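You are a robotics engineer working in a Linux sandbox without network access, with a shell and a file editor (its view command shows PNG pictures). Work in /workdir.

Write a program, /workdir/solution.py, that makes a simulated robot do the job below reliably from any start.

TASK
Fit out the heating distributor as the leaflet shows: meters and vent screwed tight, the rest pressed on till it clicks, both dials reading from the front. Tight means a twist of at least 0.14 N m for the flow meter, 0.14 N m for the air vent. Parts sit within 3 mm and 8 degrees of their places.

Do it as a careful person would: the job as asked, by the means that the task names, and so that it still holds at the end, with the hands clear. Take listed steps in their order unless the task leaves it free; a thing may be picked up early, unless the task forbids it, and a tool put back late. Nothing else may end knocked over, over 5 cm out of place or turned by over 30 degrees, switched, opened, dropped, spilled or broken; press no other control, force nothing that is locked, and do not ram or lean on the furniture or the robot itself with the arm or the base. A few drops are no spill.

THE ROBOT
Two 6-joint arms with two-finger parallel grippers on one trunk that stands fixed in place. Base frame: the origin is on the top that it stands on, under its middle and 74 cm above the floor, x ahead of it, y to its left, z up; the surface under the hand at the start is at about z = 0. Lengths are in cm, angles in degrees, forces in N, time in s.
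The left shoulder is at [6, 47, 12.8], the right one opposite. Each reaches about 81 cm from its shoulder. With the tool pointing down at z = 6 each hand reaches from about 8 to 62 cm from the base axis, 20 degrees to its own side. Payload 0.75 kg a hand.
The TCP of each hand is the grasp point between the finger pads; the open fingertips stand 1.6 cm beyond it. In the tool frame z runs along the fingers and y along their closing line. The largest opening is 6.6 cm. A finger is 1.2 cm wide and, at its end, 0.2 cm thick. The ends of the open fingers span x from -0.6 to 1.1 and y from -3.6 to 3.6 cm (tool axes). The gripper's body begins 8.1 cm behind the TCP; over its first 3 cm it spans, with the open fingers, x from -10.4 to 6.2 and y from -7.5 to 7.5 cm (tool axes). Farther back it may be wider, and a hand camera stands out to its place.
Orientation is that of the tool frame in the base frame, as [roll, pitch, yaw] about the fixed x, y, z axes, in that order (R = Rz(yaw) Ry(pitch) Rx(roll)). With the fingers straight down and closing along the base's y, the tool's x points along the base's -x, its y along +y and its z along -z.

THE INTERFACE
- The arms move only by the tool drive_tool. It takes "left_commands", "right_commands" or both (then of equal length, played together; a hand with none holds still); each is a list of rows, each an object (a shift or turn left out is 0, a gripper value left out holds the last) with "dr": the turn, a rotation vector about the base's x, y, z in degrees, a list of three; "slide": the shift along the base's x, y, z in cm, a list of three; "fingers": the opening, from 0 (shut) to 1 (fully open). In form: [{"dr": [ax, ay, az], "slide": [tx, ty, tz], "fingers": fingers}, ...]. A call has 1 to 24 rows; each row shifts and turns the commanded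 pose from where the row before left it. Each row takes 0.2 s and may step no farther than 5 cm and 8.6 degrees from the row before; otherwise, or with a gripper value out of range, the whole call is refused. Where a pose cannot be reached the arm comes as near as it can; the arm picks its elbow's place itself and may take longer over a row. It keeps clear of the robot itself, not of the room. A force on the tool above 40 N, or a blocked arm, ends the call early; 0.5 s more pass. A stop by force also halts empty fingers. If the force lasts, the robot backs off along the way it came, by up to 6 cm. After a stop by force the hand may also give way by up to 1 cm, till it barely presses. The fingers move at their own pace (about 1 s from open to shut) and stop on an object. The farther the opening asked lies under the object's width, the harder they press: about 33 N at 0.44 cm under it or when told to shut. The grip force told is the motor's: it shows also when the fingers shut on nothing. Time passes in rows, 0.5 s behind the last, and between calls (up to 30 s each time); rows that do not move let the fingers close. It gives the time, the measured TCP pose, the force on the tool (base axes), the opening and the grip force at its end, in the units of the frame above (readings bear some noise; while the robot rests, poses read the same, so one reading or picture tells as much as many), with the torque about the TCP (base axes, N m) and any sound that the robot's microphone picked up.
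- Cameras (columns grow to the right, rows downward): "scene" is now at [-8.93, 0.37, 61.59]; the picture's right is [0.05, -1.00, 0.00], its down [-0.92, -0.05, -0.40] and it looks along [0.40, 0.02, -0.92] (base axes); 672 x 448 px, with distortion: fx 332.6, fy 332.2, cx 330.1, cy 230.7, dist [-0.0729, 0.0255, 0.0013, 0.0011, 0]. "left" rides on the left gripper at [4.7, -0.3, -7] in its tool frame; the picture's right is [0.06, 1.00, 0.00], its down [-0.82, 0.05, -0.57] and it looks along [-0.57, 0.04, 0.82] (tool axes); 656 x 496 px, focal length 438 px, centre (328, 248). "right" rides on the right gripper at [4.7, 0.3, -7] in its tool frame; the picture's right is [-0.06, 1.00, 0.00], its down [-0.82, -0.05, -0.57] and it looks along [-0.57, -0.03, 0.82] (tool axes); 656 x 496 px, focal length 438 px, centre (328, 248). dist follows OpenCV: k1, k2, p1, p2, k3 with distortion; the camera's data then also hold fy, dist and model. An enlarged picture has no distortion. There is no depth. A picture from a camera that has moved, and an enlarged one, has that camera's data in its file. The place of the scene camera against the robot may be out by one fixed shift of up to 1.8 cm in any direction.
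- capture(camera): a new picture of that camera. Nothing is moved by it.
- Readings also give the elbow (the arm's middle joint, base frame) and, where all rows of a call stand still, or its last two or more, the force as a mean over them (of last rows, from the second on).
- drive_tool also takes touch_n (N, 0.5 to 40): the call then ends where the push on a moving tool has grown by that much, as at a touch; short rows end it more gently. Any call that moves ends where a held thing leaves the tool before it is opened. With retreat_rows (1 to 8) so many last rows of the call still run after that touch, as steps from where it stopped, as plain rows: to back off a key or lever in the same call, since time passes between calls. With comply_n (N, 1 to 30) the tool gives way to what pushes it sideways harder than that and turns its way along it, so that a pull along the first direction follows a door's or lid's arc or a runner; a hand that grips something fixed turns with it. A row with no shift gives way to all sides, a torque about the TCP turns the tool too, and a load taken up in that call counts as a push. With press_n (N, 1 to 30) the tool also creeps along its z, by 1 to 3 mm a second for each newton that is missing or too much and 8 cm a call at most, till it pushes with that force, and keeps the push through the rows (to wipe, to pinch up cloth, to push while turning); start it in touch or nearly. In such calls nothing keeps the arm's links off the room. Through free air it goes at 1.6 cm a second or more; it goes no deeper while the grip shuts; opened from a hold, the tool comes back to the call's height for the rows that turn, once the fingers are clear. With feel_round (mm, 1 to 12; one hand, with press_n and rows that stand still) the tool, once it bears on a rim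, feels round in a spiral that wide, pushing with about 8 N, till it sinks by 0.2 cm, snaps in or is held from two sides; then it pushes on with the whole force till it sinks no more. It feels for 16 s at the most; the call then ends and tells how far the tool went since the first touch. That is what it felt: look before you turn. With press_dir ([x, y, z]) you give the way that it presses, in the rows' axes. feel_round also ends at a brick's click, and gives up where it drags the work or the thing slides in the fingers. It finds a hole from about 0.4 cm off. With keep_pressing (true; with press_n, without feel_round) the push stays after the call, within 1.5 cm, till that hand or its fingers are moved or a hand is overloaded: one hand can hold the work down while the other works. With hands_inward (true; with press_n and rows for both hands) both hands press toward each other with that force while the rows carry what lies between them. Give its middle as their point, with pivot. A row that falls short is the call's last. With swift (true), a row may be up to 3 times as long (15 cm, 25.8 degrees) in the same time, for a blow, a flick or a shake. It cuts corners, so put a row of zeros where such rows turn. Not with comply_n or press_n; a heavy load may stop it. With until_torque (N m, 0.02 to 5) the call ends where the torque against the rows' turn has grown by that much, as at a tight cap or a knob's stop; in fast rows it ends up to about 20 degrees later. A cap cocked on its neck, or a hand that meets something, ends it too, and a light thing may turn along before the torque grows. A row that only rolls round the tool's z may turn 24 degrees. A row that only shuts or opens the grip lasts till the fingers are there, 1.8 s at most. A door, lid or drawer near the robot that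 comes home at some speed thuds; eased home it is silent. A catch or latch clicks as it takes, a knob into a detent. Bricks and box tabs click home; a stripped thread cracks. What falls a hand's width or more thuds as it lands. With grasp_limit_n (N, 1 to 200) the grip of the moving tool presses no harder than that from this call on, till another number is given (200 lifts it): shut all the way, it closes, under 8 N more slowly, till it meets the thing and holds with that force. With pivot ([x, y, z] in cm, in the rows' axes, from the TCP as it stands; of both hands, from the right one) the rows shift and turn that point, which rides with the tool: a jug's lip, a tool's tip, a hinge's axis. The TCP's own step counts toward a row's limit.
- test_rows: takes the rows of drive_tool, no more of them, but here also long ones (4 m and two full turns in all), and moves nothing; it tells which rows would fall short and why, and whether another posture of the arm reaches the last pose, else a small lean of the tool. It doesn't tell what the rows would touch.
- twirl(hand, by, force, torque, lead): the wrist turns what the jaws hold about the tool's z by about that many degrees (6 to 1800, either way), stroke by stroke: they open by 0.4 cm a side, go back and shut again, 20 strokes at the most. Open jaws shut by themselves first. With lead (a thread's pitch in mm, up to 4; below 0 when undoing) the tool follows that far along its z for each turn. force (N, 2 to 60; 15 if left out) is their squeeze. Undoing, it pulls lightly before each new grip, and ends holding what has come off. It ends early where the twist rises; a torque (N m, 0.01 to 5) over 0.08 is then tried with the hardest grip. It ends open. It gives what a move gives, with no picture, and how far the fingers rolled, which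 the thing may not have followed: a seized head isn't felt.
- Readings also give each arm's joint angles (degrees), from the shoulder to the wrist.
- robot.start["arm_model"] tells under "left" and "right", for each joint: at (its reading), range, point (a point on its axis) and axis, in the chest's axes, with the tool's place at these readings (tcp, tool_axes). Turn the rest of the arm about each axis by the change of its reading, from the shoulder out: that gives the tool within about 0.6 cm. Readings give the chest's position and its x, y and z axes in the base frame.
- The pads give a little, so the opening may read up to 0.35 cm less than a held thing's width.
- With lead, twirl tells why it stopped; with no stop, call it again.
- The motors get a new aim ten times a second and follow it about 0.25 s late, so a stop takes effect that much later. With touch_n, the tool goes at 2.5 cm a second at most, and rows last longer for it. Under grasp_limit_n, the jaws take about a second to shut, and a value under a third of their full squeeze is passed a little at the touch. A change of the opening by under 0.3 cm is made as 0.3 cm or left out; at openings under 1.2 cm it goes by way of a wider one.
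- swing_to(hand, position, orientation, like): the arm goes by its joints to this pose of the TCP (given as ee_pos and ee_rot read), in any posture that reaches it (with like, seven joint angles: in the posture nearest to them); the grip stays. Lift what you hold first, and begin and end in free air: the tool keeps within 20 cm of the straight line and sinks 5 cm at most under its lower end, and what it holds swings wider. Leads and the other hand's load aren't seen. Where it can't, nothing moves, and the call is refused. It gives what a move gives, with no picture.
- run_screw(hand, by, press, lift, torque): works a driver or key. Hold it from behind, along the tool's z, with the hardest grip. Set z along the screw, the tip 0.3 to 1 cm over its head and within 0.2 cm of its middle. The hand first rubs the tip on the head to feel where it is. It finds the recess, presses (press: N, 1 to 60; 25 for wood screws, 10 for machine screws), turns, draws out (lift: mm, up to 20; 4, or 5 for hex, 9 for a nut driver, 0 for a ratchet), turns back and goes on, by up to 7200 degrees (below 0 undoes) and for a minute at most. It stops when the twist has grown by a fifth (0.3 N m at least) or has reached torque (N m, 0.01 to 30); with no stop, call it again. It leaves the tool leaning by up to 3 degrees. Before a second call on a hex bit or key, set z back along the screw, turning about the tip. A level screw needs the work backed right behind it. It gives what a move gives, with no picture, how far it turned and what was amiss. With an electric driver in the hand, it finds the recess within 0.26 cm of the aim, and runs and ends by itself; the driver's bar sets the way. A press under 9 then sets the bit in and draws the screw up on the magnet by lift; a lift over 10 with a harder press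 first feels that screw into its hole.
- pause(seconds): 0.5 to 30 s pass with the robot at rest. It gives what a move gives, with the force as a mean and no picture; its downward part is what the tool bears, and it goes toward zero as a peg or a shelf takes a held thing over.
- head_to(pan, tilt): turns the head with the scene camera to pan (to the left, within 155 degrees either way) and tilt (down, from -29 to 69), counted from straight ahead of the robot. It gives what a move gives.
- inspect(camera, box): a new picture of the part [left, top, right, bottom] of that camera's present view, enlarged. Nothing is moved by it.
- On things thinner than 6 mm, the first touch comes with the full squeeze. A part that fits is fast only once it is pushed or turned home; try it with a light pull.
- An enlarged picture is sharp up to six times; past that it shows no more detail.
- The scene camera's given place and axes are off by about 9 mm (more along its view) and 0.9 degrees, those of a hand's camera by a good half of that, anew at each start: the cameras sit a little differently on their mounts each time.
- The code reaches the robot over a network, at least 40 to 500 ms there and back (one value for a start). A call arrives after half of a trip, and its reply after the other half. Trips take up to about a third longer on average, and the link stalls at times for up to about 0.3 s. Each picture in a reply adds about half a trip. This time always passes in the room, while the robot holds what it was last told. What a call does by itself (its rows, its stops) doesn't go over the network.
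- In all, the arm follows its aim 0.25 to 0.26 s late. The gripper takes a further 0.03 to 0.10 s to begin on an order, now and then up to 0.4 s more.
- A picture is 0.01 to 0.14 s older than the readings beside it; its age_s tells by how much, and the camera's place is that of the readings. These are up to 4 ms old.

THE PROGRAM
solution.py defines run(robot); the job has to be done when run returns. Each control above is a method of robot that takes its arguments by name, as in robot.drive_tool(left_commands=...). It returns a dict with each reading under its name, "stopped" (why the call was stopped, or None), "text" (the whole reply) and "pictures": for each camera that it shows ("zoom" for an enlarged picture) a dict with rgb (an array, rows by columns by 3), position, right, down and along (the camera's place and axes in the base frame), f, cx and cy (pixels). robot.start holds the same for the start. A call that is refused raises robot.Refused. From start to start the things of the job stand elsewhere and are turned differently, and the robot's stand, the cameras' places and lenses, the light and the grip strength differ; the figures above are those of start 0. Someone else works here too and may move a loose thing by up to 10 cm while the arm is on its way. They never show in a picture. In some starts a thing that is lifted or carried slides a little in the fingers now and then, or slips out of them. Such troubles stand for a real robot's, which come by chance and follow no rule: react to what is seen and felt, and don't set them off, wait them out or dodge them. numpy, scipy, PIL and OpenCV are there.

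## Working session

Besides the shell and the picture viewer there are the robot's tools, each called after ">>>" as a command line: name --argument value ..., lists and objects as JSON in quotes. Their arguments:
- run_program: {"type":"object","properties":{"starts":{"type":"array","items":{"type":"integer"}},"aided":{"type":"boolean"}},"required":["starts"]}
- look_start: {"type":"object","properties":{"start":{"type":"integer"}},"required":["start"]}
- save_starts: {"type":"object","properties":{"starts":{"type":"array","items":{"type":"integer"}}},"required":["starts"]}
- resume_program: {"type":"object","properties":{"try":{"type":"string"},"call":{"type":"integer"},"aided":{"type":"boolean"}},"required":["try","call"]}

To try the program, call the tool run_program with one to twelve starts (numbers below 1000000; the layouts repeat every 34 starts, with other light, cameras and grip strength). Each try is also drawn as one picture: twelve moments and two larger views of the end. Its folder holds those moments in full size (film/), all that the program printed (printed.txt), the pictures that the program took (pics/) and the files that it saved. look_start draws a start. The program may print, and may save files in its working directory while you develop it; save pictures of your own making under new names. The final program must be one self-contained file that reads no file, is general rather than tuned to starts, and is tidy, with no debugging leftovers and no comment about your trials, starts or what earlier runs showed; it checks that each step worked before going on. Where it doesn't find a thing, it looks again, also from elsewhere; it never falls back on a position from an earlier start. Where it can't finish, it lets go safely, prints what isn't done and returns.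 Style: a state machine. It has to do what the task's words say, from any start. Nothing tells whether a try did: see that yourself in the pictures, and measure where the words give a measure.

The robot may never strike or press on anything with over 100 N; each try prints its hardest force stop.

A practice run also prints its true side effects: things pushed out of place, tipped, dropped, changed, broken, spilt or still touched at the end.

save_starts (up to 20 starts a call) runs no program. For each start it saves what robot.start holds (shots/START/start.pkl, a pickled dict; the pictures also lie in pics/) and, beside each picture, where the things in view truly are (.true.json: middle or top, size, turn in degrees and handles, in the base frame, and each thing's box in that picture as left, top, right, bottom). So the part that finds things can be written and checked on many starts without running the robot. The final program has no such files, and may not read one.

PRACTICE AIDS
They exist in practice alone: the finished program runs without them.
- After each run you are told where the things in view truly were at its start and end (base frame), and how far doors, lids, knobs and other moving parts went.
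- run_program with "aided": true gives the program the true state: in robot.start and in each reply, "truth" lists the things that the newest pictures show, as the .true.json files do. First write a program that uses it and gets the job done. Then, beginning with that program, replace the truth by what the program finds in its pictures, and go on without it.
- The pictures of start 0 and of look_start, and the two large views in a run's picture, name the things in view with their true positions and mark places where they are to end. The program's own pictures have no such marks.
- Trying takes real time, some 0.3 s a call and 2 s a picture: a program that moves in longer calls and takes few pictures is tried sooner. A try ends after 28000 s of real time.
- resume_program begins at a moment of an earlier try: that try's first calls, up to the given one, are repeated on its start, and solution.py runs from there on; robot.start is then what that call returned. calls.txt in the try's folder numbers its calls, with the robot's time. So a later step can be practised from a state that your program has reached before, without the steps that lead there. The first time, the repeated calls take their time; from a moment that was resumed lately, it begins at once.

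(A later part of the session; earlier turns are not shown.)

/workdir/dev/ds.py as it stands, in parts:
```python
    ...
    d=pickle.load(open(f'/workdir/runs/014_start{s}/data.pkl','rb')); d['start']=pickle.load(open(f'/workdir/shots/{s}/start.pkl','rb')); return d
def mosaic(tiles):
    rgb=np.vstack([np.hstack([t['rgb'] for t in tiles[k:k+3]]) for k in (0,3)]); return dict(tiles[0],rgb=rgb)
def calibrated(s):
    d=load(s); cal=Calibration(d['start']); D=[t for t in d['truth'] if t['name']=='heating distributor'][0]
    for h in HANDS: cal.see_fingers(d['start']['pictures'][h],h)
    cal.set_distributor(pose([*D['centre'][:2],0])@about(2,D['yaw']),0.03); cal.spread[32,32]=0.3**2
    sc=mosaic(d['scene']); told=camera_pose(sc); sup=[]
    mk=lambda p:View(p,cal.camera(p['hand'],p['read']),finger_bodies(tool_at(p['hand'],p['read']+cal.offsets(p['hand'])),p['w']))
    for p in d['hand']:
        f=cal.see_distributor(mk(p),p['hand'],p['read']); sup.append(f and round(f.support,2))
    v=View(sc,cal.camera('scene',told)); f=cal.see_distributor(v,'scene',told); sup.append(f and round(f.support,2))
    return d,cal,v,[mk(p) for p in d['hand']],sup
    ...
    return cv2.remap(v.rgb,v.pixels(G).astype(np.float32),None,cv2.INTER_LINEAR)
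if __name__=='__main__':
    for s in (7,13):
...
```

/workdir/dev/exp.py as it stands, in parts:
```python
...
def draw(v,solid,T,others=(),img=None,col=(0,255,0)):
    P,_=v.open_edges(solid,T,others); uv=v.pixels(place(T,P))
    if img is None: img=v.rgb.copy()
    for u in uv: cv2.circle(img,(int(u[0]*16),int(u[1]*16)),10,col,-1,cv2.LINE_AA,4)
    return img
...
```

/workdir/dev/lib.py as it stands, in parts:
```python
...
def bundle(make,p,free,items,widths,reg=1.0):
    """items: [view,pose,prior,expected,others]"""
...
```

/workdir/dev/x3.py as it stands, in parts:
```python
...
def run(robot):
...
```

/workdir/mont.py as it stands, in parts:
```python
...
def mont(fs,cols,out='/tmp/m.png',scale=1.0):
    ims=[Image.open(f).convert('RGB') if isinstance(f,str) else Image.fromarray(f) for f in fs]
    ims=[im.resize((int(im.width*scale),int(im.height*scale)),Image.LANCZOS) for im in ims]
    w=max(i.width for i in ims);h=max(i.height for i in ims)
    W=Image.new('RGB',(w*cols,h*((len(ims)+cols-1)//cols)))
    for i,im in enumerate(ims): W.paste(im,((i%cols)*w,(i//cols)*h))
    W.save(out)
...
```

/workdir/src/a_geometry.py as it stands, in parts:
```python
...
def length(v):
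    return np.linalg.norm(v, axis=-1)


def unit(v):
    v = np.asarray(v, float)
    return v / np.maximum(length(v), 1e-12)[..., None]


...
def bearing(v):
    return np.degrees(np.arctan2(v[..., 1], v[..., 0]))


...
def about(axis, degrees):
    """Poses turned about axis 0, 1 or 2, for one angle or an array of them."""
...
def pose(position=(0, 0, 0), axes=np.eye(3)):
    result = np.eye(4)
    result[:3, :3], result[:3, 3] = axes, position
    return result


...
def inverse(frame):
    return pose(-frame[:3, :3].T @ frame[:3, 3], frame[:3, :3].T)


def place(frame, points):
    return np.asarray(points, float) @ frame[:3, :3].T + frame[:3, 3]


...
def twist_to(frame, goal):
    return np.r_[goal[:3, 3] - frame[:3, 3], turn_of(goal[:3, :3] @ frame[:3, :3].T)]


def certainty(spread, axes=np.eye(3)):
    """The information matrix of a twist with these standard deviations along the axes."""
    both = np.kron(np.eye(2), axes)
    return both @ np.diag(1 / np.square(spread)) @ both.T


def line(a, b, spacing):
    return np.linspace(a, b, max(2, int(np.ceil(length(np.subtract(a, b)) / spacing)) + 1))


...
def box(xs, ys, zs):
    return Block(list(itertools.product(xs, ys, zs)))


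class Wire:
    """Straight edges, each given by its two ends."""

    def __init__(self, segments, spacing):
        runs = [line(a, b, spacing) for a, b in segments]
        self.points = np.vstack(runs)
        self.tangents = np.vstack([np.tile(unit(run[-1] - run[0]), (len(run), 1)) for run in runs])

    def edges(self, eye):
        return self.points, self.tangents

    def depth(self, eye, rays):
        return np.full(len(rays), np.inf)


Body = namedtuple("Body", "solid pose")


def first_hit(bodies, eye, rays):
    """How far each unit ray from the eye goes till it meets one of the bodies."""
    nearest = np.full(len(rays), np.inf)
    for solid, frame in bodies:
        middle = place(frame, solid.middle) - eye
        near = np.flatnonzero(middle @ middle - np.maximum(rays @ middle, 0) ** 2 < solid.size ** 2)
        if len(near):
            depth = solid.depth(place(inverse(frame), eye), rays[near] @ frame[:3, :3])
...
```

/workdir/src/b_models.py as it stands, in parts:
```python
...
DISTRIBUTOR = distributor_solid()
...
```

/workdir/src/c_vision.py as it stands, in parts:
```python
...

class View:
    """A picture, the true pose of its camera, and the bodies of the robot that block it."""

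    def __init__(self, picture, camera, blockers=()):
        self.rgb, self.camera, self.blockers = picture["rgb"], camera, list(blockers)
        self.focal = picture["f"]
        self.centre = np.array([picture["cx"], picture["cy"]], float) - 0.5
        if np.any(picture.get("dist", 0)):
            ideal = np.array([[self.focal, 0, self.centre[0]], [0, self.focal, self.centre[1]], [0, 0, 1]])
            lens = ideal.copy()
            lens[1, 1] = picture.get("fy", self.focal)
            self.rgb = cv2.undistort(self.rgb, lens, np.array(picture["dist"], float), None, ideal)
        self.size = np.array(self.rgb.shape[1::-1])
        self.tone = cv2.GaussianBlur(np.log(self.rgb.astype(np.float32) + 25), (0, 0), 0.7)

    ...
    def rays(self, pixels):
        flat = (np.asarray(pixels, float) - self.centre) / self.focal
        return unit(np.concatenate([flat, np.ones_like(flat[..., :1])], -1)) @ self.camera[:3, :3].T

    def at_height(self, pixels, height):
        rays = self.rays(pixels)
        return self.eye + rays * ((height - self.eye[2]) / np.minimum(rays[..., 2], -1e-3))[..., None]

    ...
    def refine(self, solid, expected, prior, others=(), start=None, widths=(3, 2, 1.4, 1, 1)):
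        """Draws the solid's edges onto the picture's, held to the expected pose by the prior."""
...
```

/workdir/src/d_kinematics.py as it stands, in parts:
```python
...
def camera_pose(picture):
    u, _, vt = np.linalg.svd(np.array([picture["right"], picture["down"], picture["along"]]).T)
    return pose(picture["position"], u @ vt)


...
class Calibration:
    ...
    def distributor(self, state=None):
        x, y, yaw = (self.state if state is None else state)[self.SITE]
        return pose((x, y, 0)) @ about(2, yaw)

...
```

View /tmp/m.png

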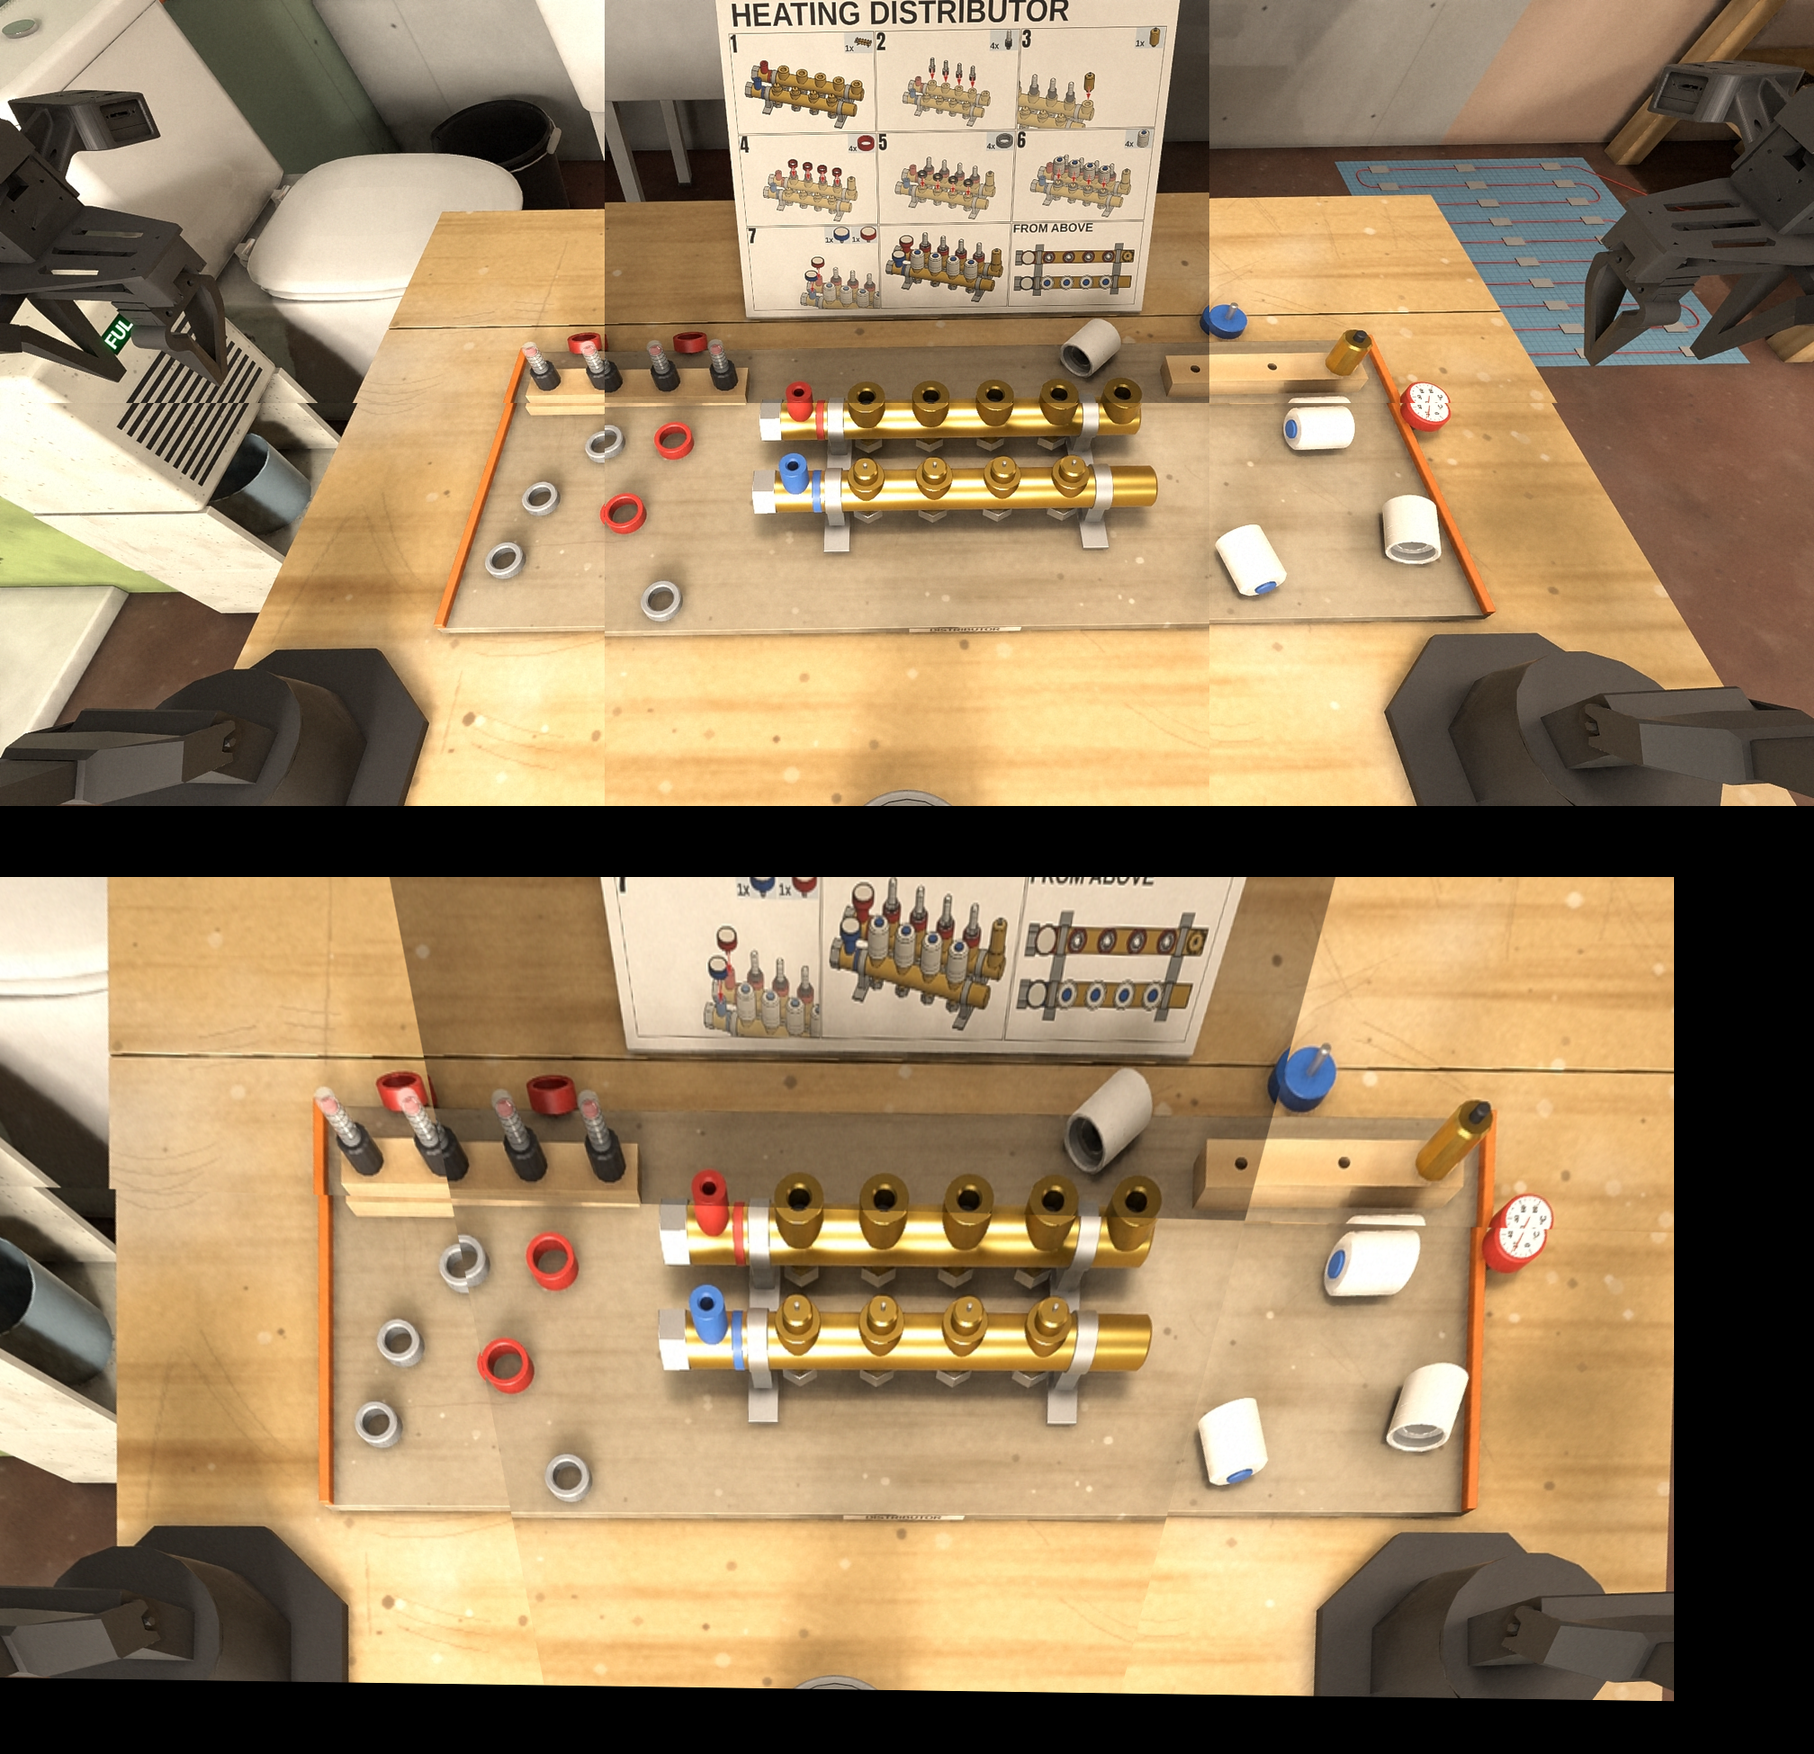

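```bash
cd /workdir && export OMP_NUM_THREADS=1 && python3 - <<'E'
s=open('src/a_geometry.py').read()
old=s[s.index("class Wire:"):s.index("Body = namedtuple")]
new='''class Wire:
    """Straight edges, each given by its two ends, and the blocks that hide some of them."""

    def __init__(self, segments, spacing, blocks=()):
        runs = [line(a, b, spacing) for a, b in segments]
        self.points = np.vstack(runs)
        self.tangents = np.vstack([np.tile(unit(run[-1] - run[0]), (len(run), 1)) for run in runs])
        self.blocks = blocks
        self.middle = self.points.mean(0)
        self.size = length(self.points - self.middle).max()

    def edges(self, eye):
        return self.points, self.tangents

    def depth(self, eye, rays):
        return np.min([np.full(len(rays), np.inf), *(block.depth(eye, rays) for block in self.blocks)], 0)


def framework(blocks, spacing):
    """Boxes as one solid with edges."""
    return Wire([(a, b) for block in blocks for a, b in itertools.combinations(block.corners, 2)
                 if np.sum(a != b) == 1], spacing, blocks)


'''
s=s.replace(old,new); open('src/a_geometry.py','w').write(s)
s=open('src/c_vision.py').read()
old=s[s.index("        if np.any(picture.get(\"dist\", 0)):"):s.index("        self.size = np.array(self.rgb")]
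s=s.replace(old,'''        if np.any(picture.get("dist", 0)):
            self.rgb = redrawn(picture, self.focal, self.centre, self.rgb.shape[1::-1])
''')
s=s.replace('''class View:
''','''def redrawn(picture, focal, centre, size):
    """A picture as a lens without distortion would have taken it."""
    lens = np.array([[picture["f"], 0, picture["cx"] - 0.5],
                     [0, picture.get("fy", picture["f"]), picture["cy"] - 0.5], [0, 0, 1]])
    ideal = np.array([[focal, 0, centre[0]], [0, focal, centre[1]], [0, 0, 1]])
    maps = cv2.initUndistortRectifyMap(lens, np.array(picture.get("dist", [0] * 5), float), None, ideal,
                                       tuple(size), cv2.CV_32FC1)
    return cv2.remap(picture["rgb"], *maps, cv2.INTER_CUBIC)


def mosaic(whole, tiles, zoom=2.7):
    """One sharp picture from a plain one and enlargements of it, matched in exposure."""
    focal = whole["f"] * zoom
    corners = np.array([(np.array(corner) - (tile["cx"], tile["cy"])) * focal / tile["f"]
                        for tile in tiles for corner in ((0, 0), tile["rgb"].shape[1::-1])])
    centre, size = -corners.min(0), np.ptp(corners, axis=0).astype(int)
    rough = redrawn(whole, focal, centre, size)
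    sharp = rough.copy()
    for tile in tiles:
        part = redrawn(tile, focal, centre, size)
        inside = cv2.erode(part.any(2).astype(np.uint8), np.ones((5, 5))) > 0
        a, b = rough[inside][::7].astype(float), part[inside][::7].astype(float)
        fair = (np.minimum(a, b).min(1) > 20) & (np.maximum(a, b).max(1) < 250)
        sharp[inside] = np.minimum(part[inside] * np.median(a[fair] / b[fair], 0), 255)
    return {"rgb": sharp, "f": focal, "cx": centre[0] + 0.5, "cy": centre[1] + 0.5}


class View:
''')
open('src/c_vision.py','w').write(s)
s=open('dev/ds.py').read()
s=s[:s.index("def mosaic")]+s[s.index("def calibrated"):s.index("if __name__")]
s=s.replace("sc=mosaic(d['scene']); told=camera_pose(sc)","sc=mosaic(d['plain'],d['scene']); told=camera_pose(d['plain'])")
open('dev/ds.py','w').write(s)
E
cat > dev/fitbench.py <<'E'
from ds import *
def fw(B,n):
    w=Wire([((0,0,0),(1,0,0))],1,[box(*b) for b in B]); P=[];T=[]
    for b in B:
        C=np.array(list(itertools.product(*b)),float)
        for i,j in itertools.combinations(range(8),2):
            if bin(i^j).count('1')==1:
                k=(i^j); m={4:n[0],2:n[1],1:3}[k]; t=np.linspace(0.04,0.96,m)[:,None]; P.append(C[i]+(C[j]-C[i])*t); T.append(np.tile(unit(C[j]-C[i]),(m,1)))
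    w.points,w.tangents=np.vstack(P),np.vstack(T); return w
def bench(p):
    return fw([((p['x0'],p['x1']),(-p['b'],p['b']),(0,1.2)),((p['x0'],p['x1']),(p['b']-p['w'],p['b']),(1.2,p['h'])),((p['x0'],p['x1']),(-p['b'],p['w']-p['b']),(1.2,p['h'])),
      ((10.5-p['lw'],10.5+p['lw']),(p['l0'],p['l1']),(1.2,p['lh'])),((10.5-p['rw'],10.5+p['rw']),(p['r0'],p['r1']),(1.2,p['rh']))],(20,30))
def leaf(p): return fw([((0,0.3),(-p['w'],p['w']),(0.0,p['h']))],(2,40))
if __name__=='__main__':
    p=dict(x0=-14.0,x1=16.0,b=42.0,w=0.7,h=2.0,lw=1.7,l0=18.7,l1=40.3,lh=2.6,rw=1.8,r0=-40.2,r1=-20.,rh=3.4); items=[]; V=[]
    for s in (13,4,2):
        d,cal,v,hv,sup=calibrated(s); V.append(v); t=[t for t in d['truth'] if t['name']=='air vent'][0]['centre']; T=pose([t[0]-10.5,t[1]+37.8,0]); D=[Body(DISTRIBUTOR,cal.distributor())]
        for w in [v]+hv[3:6]+hv[10:13]: items.append([w,T,certainty([0.08,0.08,0.05,0.05,0.05,0.1]),T,D])
    print(bundle(bench,p,list(p),items,[10,10,8,8,6,6,4,4,3,3,2,2,1.5,1.5]),{k:round(float(x),2) for k,x in p.items()})
    S=bench(p); im=[draw(it[0],S,it[1],it[4]) for it in items[:7]]
    mont([im[0][200:760,300:1750],np.hstack([im[2][:496],im[5][:496]])],1)
E
cd dev; python3 fitbench.py
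```

```text
0.6038312160751926 {'x0': -13.75, 'x1': 15.88, 'b': 42.79, 'w': 0.0, 'h': 1.25, 'lw': 1.7, 'l0': 19.2, 'l1': 40.02, 'lh': 2.62, 'rw': 1.68, 'r0': -40.04, 'r1': -21.52, 'rh': 3.51}
```

View /tmp/m.png

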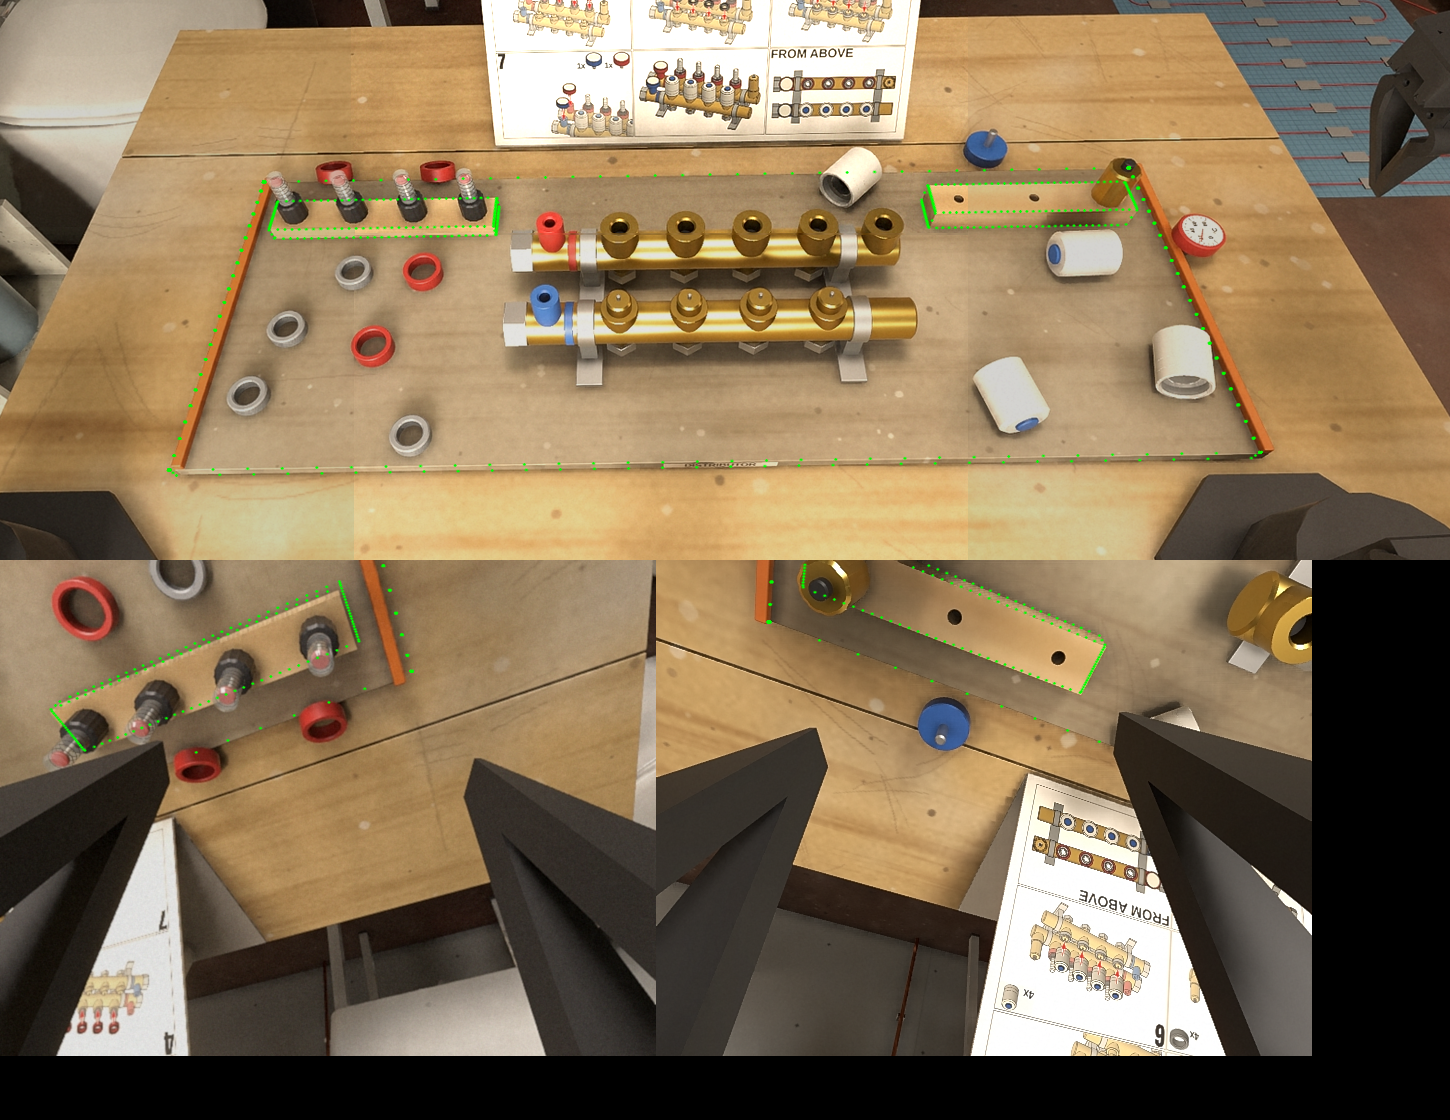

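```bash
cd /workdir/dev && export OMP_NUM_THREADS=1 && cat > fitbench2.py <<'E'
from fitbench import *
def bench(p):
    return fw([((p['x0'],p['x1']),(p['a'],p['b']),(0,1.2)),((p['x0'],p['x1']),(p['b']-p['w'],p['b']),(1.2,p['h'])),((p['x0'],p['x1']),(p['a'],p['w']+p['a']),(1.2,p['h'])),
      ((10.5-p['lw'],10.5+p['lw']),(p['l0'],p['l1']),(1.2,p['lh'])),((10.5-p['rw'],10.5+p['rw']),(p['r0'],p['r1']),(1.2,p['rh']))],(20,30))
p=dict(x0=-13.75,x1=15.9,a=-43.3,b=42.1,w=0.7,h=2.2,lw=1.7,l0=19.2,l1=39.9,lh=2.62,rw=1.7,r0=-40.0,r1=-21.5,rh=3.5); items=[]; V=[]; C={}
for s in STARTS:
    d,cal,v,hv,sup=calibrated(s); t=[t for t in d['truth'] if t['name']=='air vent'][0]; T=pose([*t['centre'][:2],0])@about(2,t['yaw']+90)@pose([-10.5,37.8,0]); D=[Body(DISTRIBUTOR,cal.distributor())]; C[s]=(v,T,D,d,cal)
    if s in (13,4,2):
        for w in [v]+hv[3:6]+hv[10:13]: items.append([w,T,certainty([0.08,0.08,0.05,0.05,0.05,0.1]),T,D])
print(bundle(bench,p,list(p),items,[4,4,3,3,2,2,2,1.5,1.5,1.5]),{k:round(float(x),2) for k,x in p.items()})
S=bench(p); ims=[]
for s,(v,T,D,d,cal) in C.items():
    f=v.refine(S,T,certainty([0.3,0.3,0.05,0.05,0.05,0.3]),D)
    w=View(d['plain'],v.camera); m=(w.rgb.min(2)>0.72*np.percentile(w.rgb[20:150,280:400].min(2),90))&(w.rgb[...,2]>0.75*w.rgb[...,0]); m=cv2.morphologyEx(m.astype(np.uint8),cv2.MORPH_CLOSE,np.ones((3,3)))
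    cs=max(cv2.findContours(m[:178,200:470].copy(),cv2.RETR_EXTERNAL,cv2.CHAIN_APPROX_NONE)[0],key=cv2.contourArea); q=cv2.approxPolyDP(cv2.convexHull(cs),8,True)[:,0]+[200,0]
    q=q[np.argsort(q[:,1])]; B=w.at_height(q[-2:].astype(float),0); B=B[np.argsort(B[:,1])]; e=unit(B[1]-B[0]); R=w.rays(q[:2].astype(float)); k=length(B[1]-B[0])/abs((R[0]-R[1])@e); top=w.eye+R*k
    print(s,round(f.support,2),twist_to(T,f.pose)[[0,1,5]],'leaf',len(q),place(inverse(T),B.mean(0))[:2],length(B[1]-B[0]).round(1),(bearing(e)-90).round(1),(top.mean(0)-B.mean(0)),q[0,1])
E
python3 fitbench2.py
```

```text
0.6617129448494978 {'x0': -13.78, 'x1': 15.83, 'a': -43.67, 'b': 42.41, 'w': 0.75, 'h': 1.87, 'lw': 1.68, 'l0': 19.1, 'l1': 39.92, 'lh': 2.67, 'rw': 1.69, 'r0': -40.16, 'r1': -21.62, 'rh': 3.48}
0 0.75 [-0.25 -0.17  0.21] leaf 4 [23.01 -0.64] 42.3 -0.4 [15.23 -0.35 25.96] 40
2 0.75 [0.05 0.   0.01] leaf 4 [22.79 -0.78] 42.4 1.8 [12.97  0.78 26.63] 50
3 0.72 [ 0.04 -0.16 -0.23] leaf 4 [21.78  0.13] 41.7 -0.4 [13.54  0.32 26.76] 54
4 0.7 [0.03 0.1  0.31] leaf 4 [21.93 -2.79] 47.8 0.8 [25.27  3.58 21.05] 26
6 0.76 [ 0.05  0.12 -0.28] leaf 4 [22.2  -0.53] 41.9 -0.6 [14.39  0.09 26.35] 46
7 0.76 [ 0.08 -0.04 -0.65] leaf 4 [22.1  -0.83] 42.1 -1.0 [14.81  0.05 26.12] 49
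9 0.7 [ 0.12 -0.09  0.05] leaf 4 [22.92 -0.85] 42.5 0.5 [14.    0.59 26.13] 66
11 0.7 [ 0.05 -0.08  0.29] leaf 6 [23.73 -0.9 ] 43.0 4.1 [81.65 38.83  7.2 ] 25
13 0.72 [ 0.15 -0.07 -0.52] leaf 6 [24.48 -0.98] 43.2 -1.7 [76.83 33.45  9.13] 25
14 0.76 [ 0.15 -0.14  0.47] leaf 4 [21.93 -0.66] 42.3 0.9 [14.96  0.48 26.04] 34
15 0.74 [ 0.01 -0.13 -1.06] leaf 6 [23.62 -2.5 ] 43.1 -2.6 [66.2  30.11 13.85] 34
16 0.76 [ 0.09 -0.14 -0.72] leaf 4 [19.69  0.36] 39.3 -6.5 [12.02 -0.95 28.6 ] 13
```

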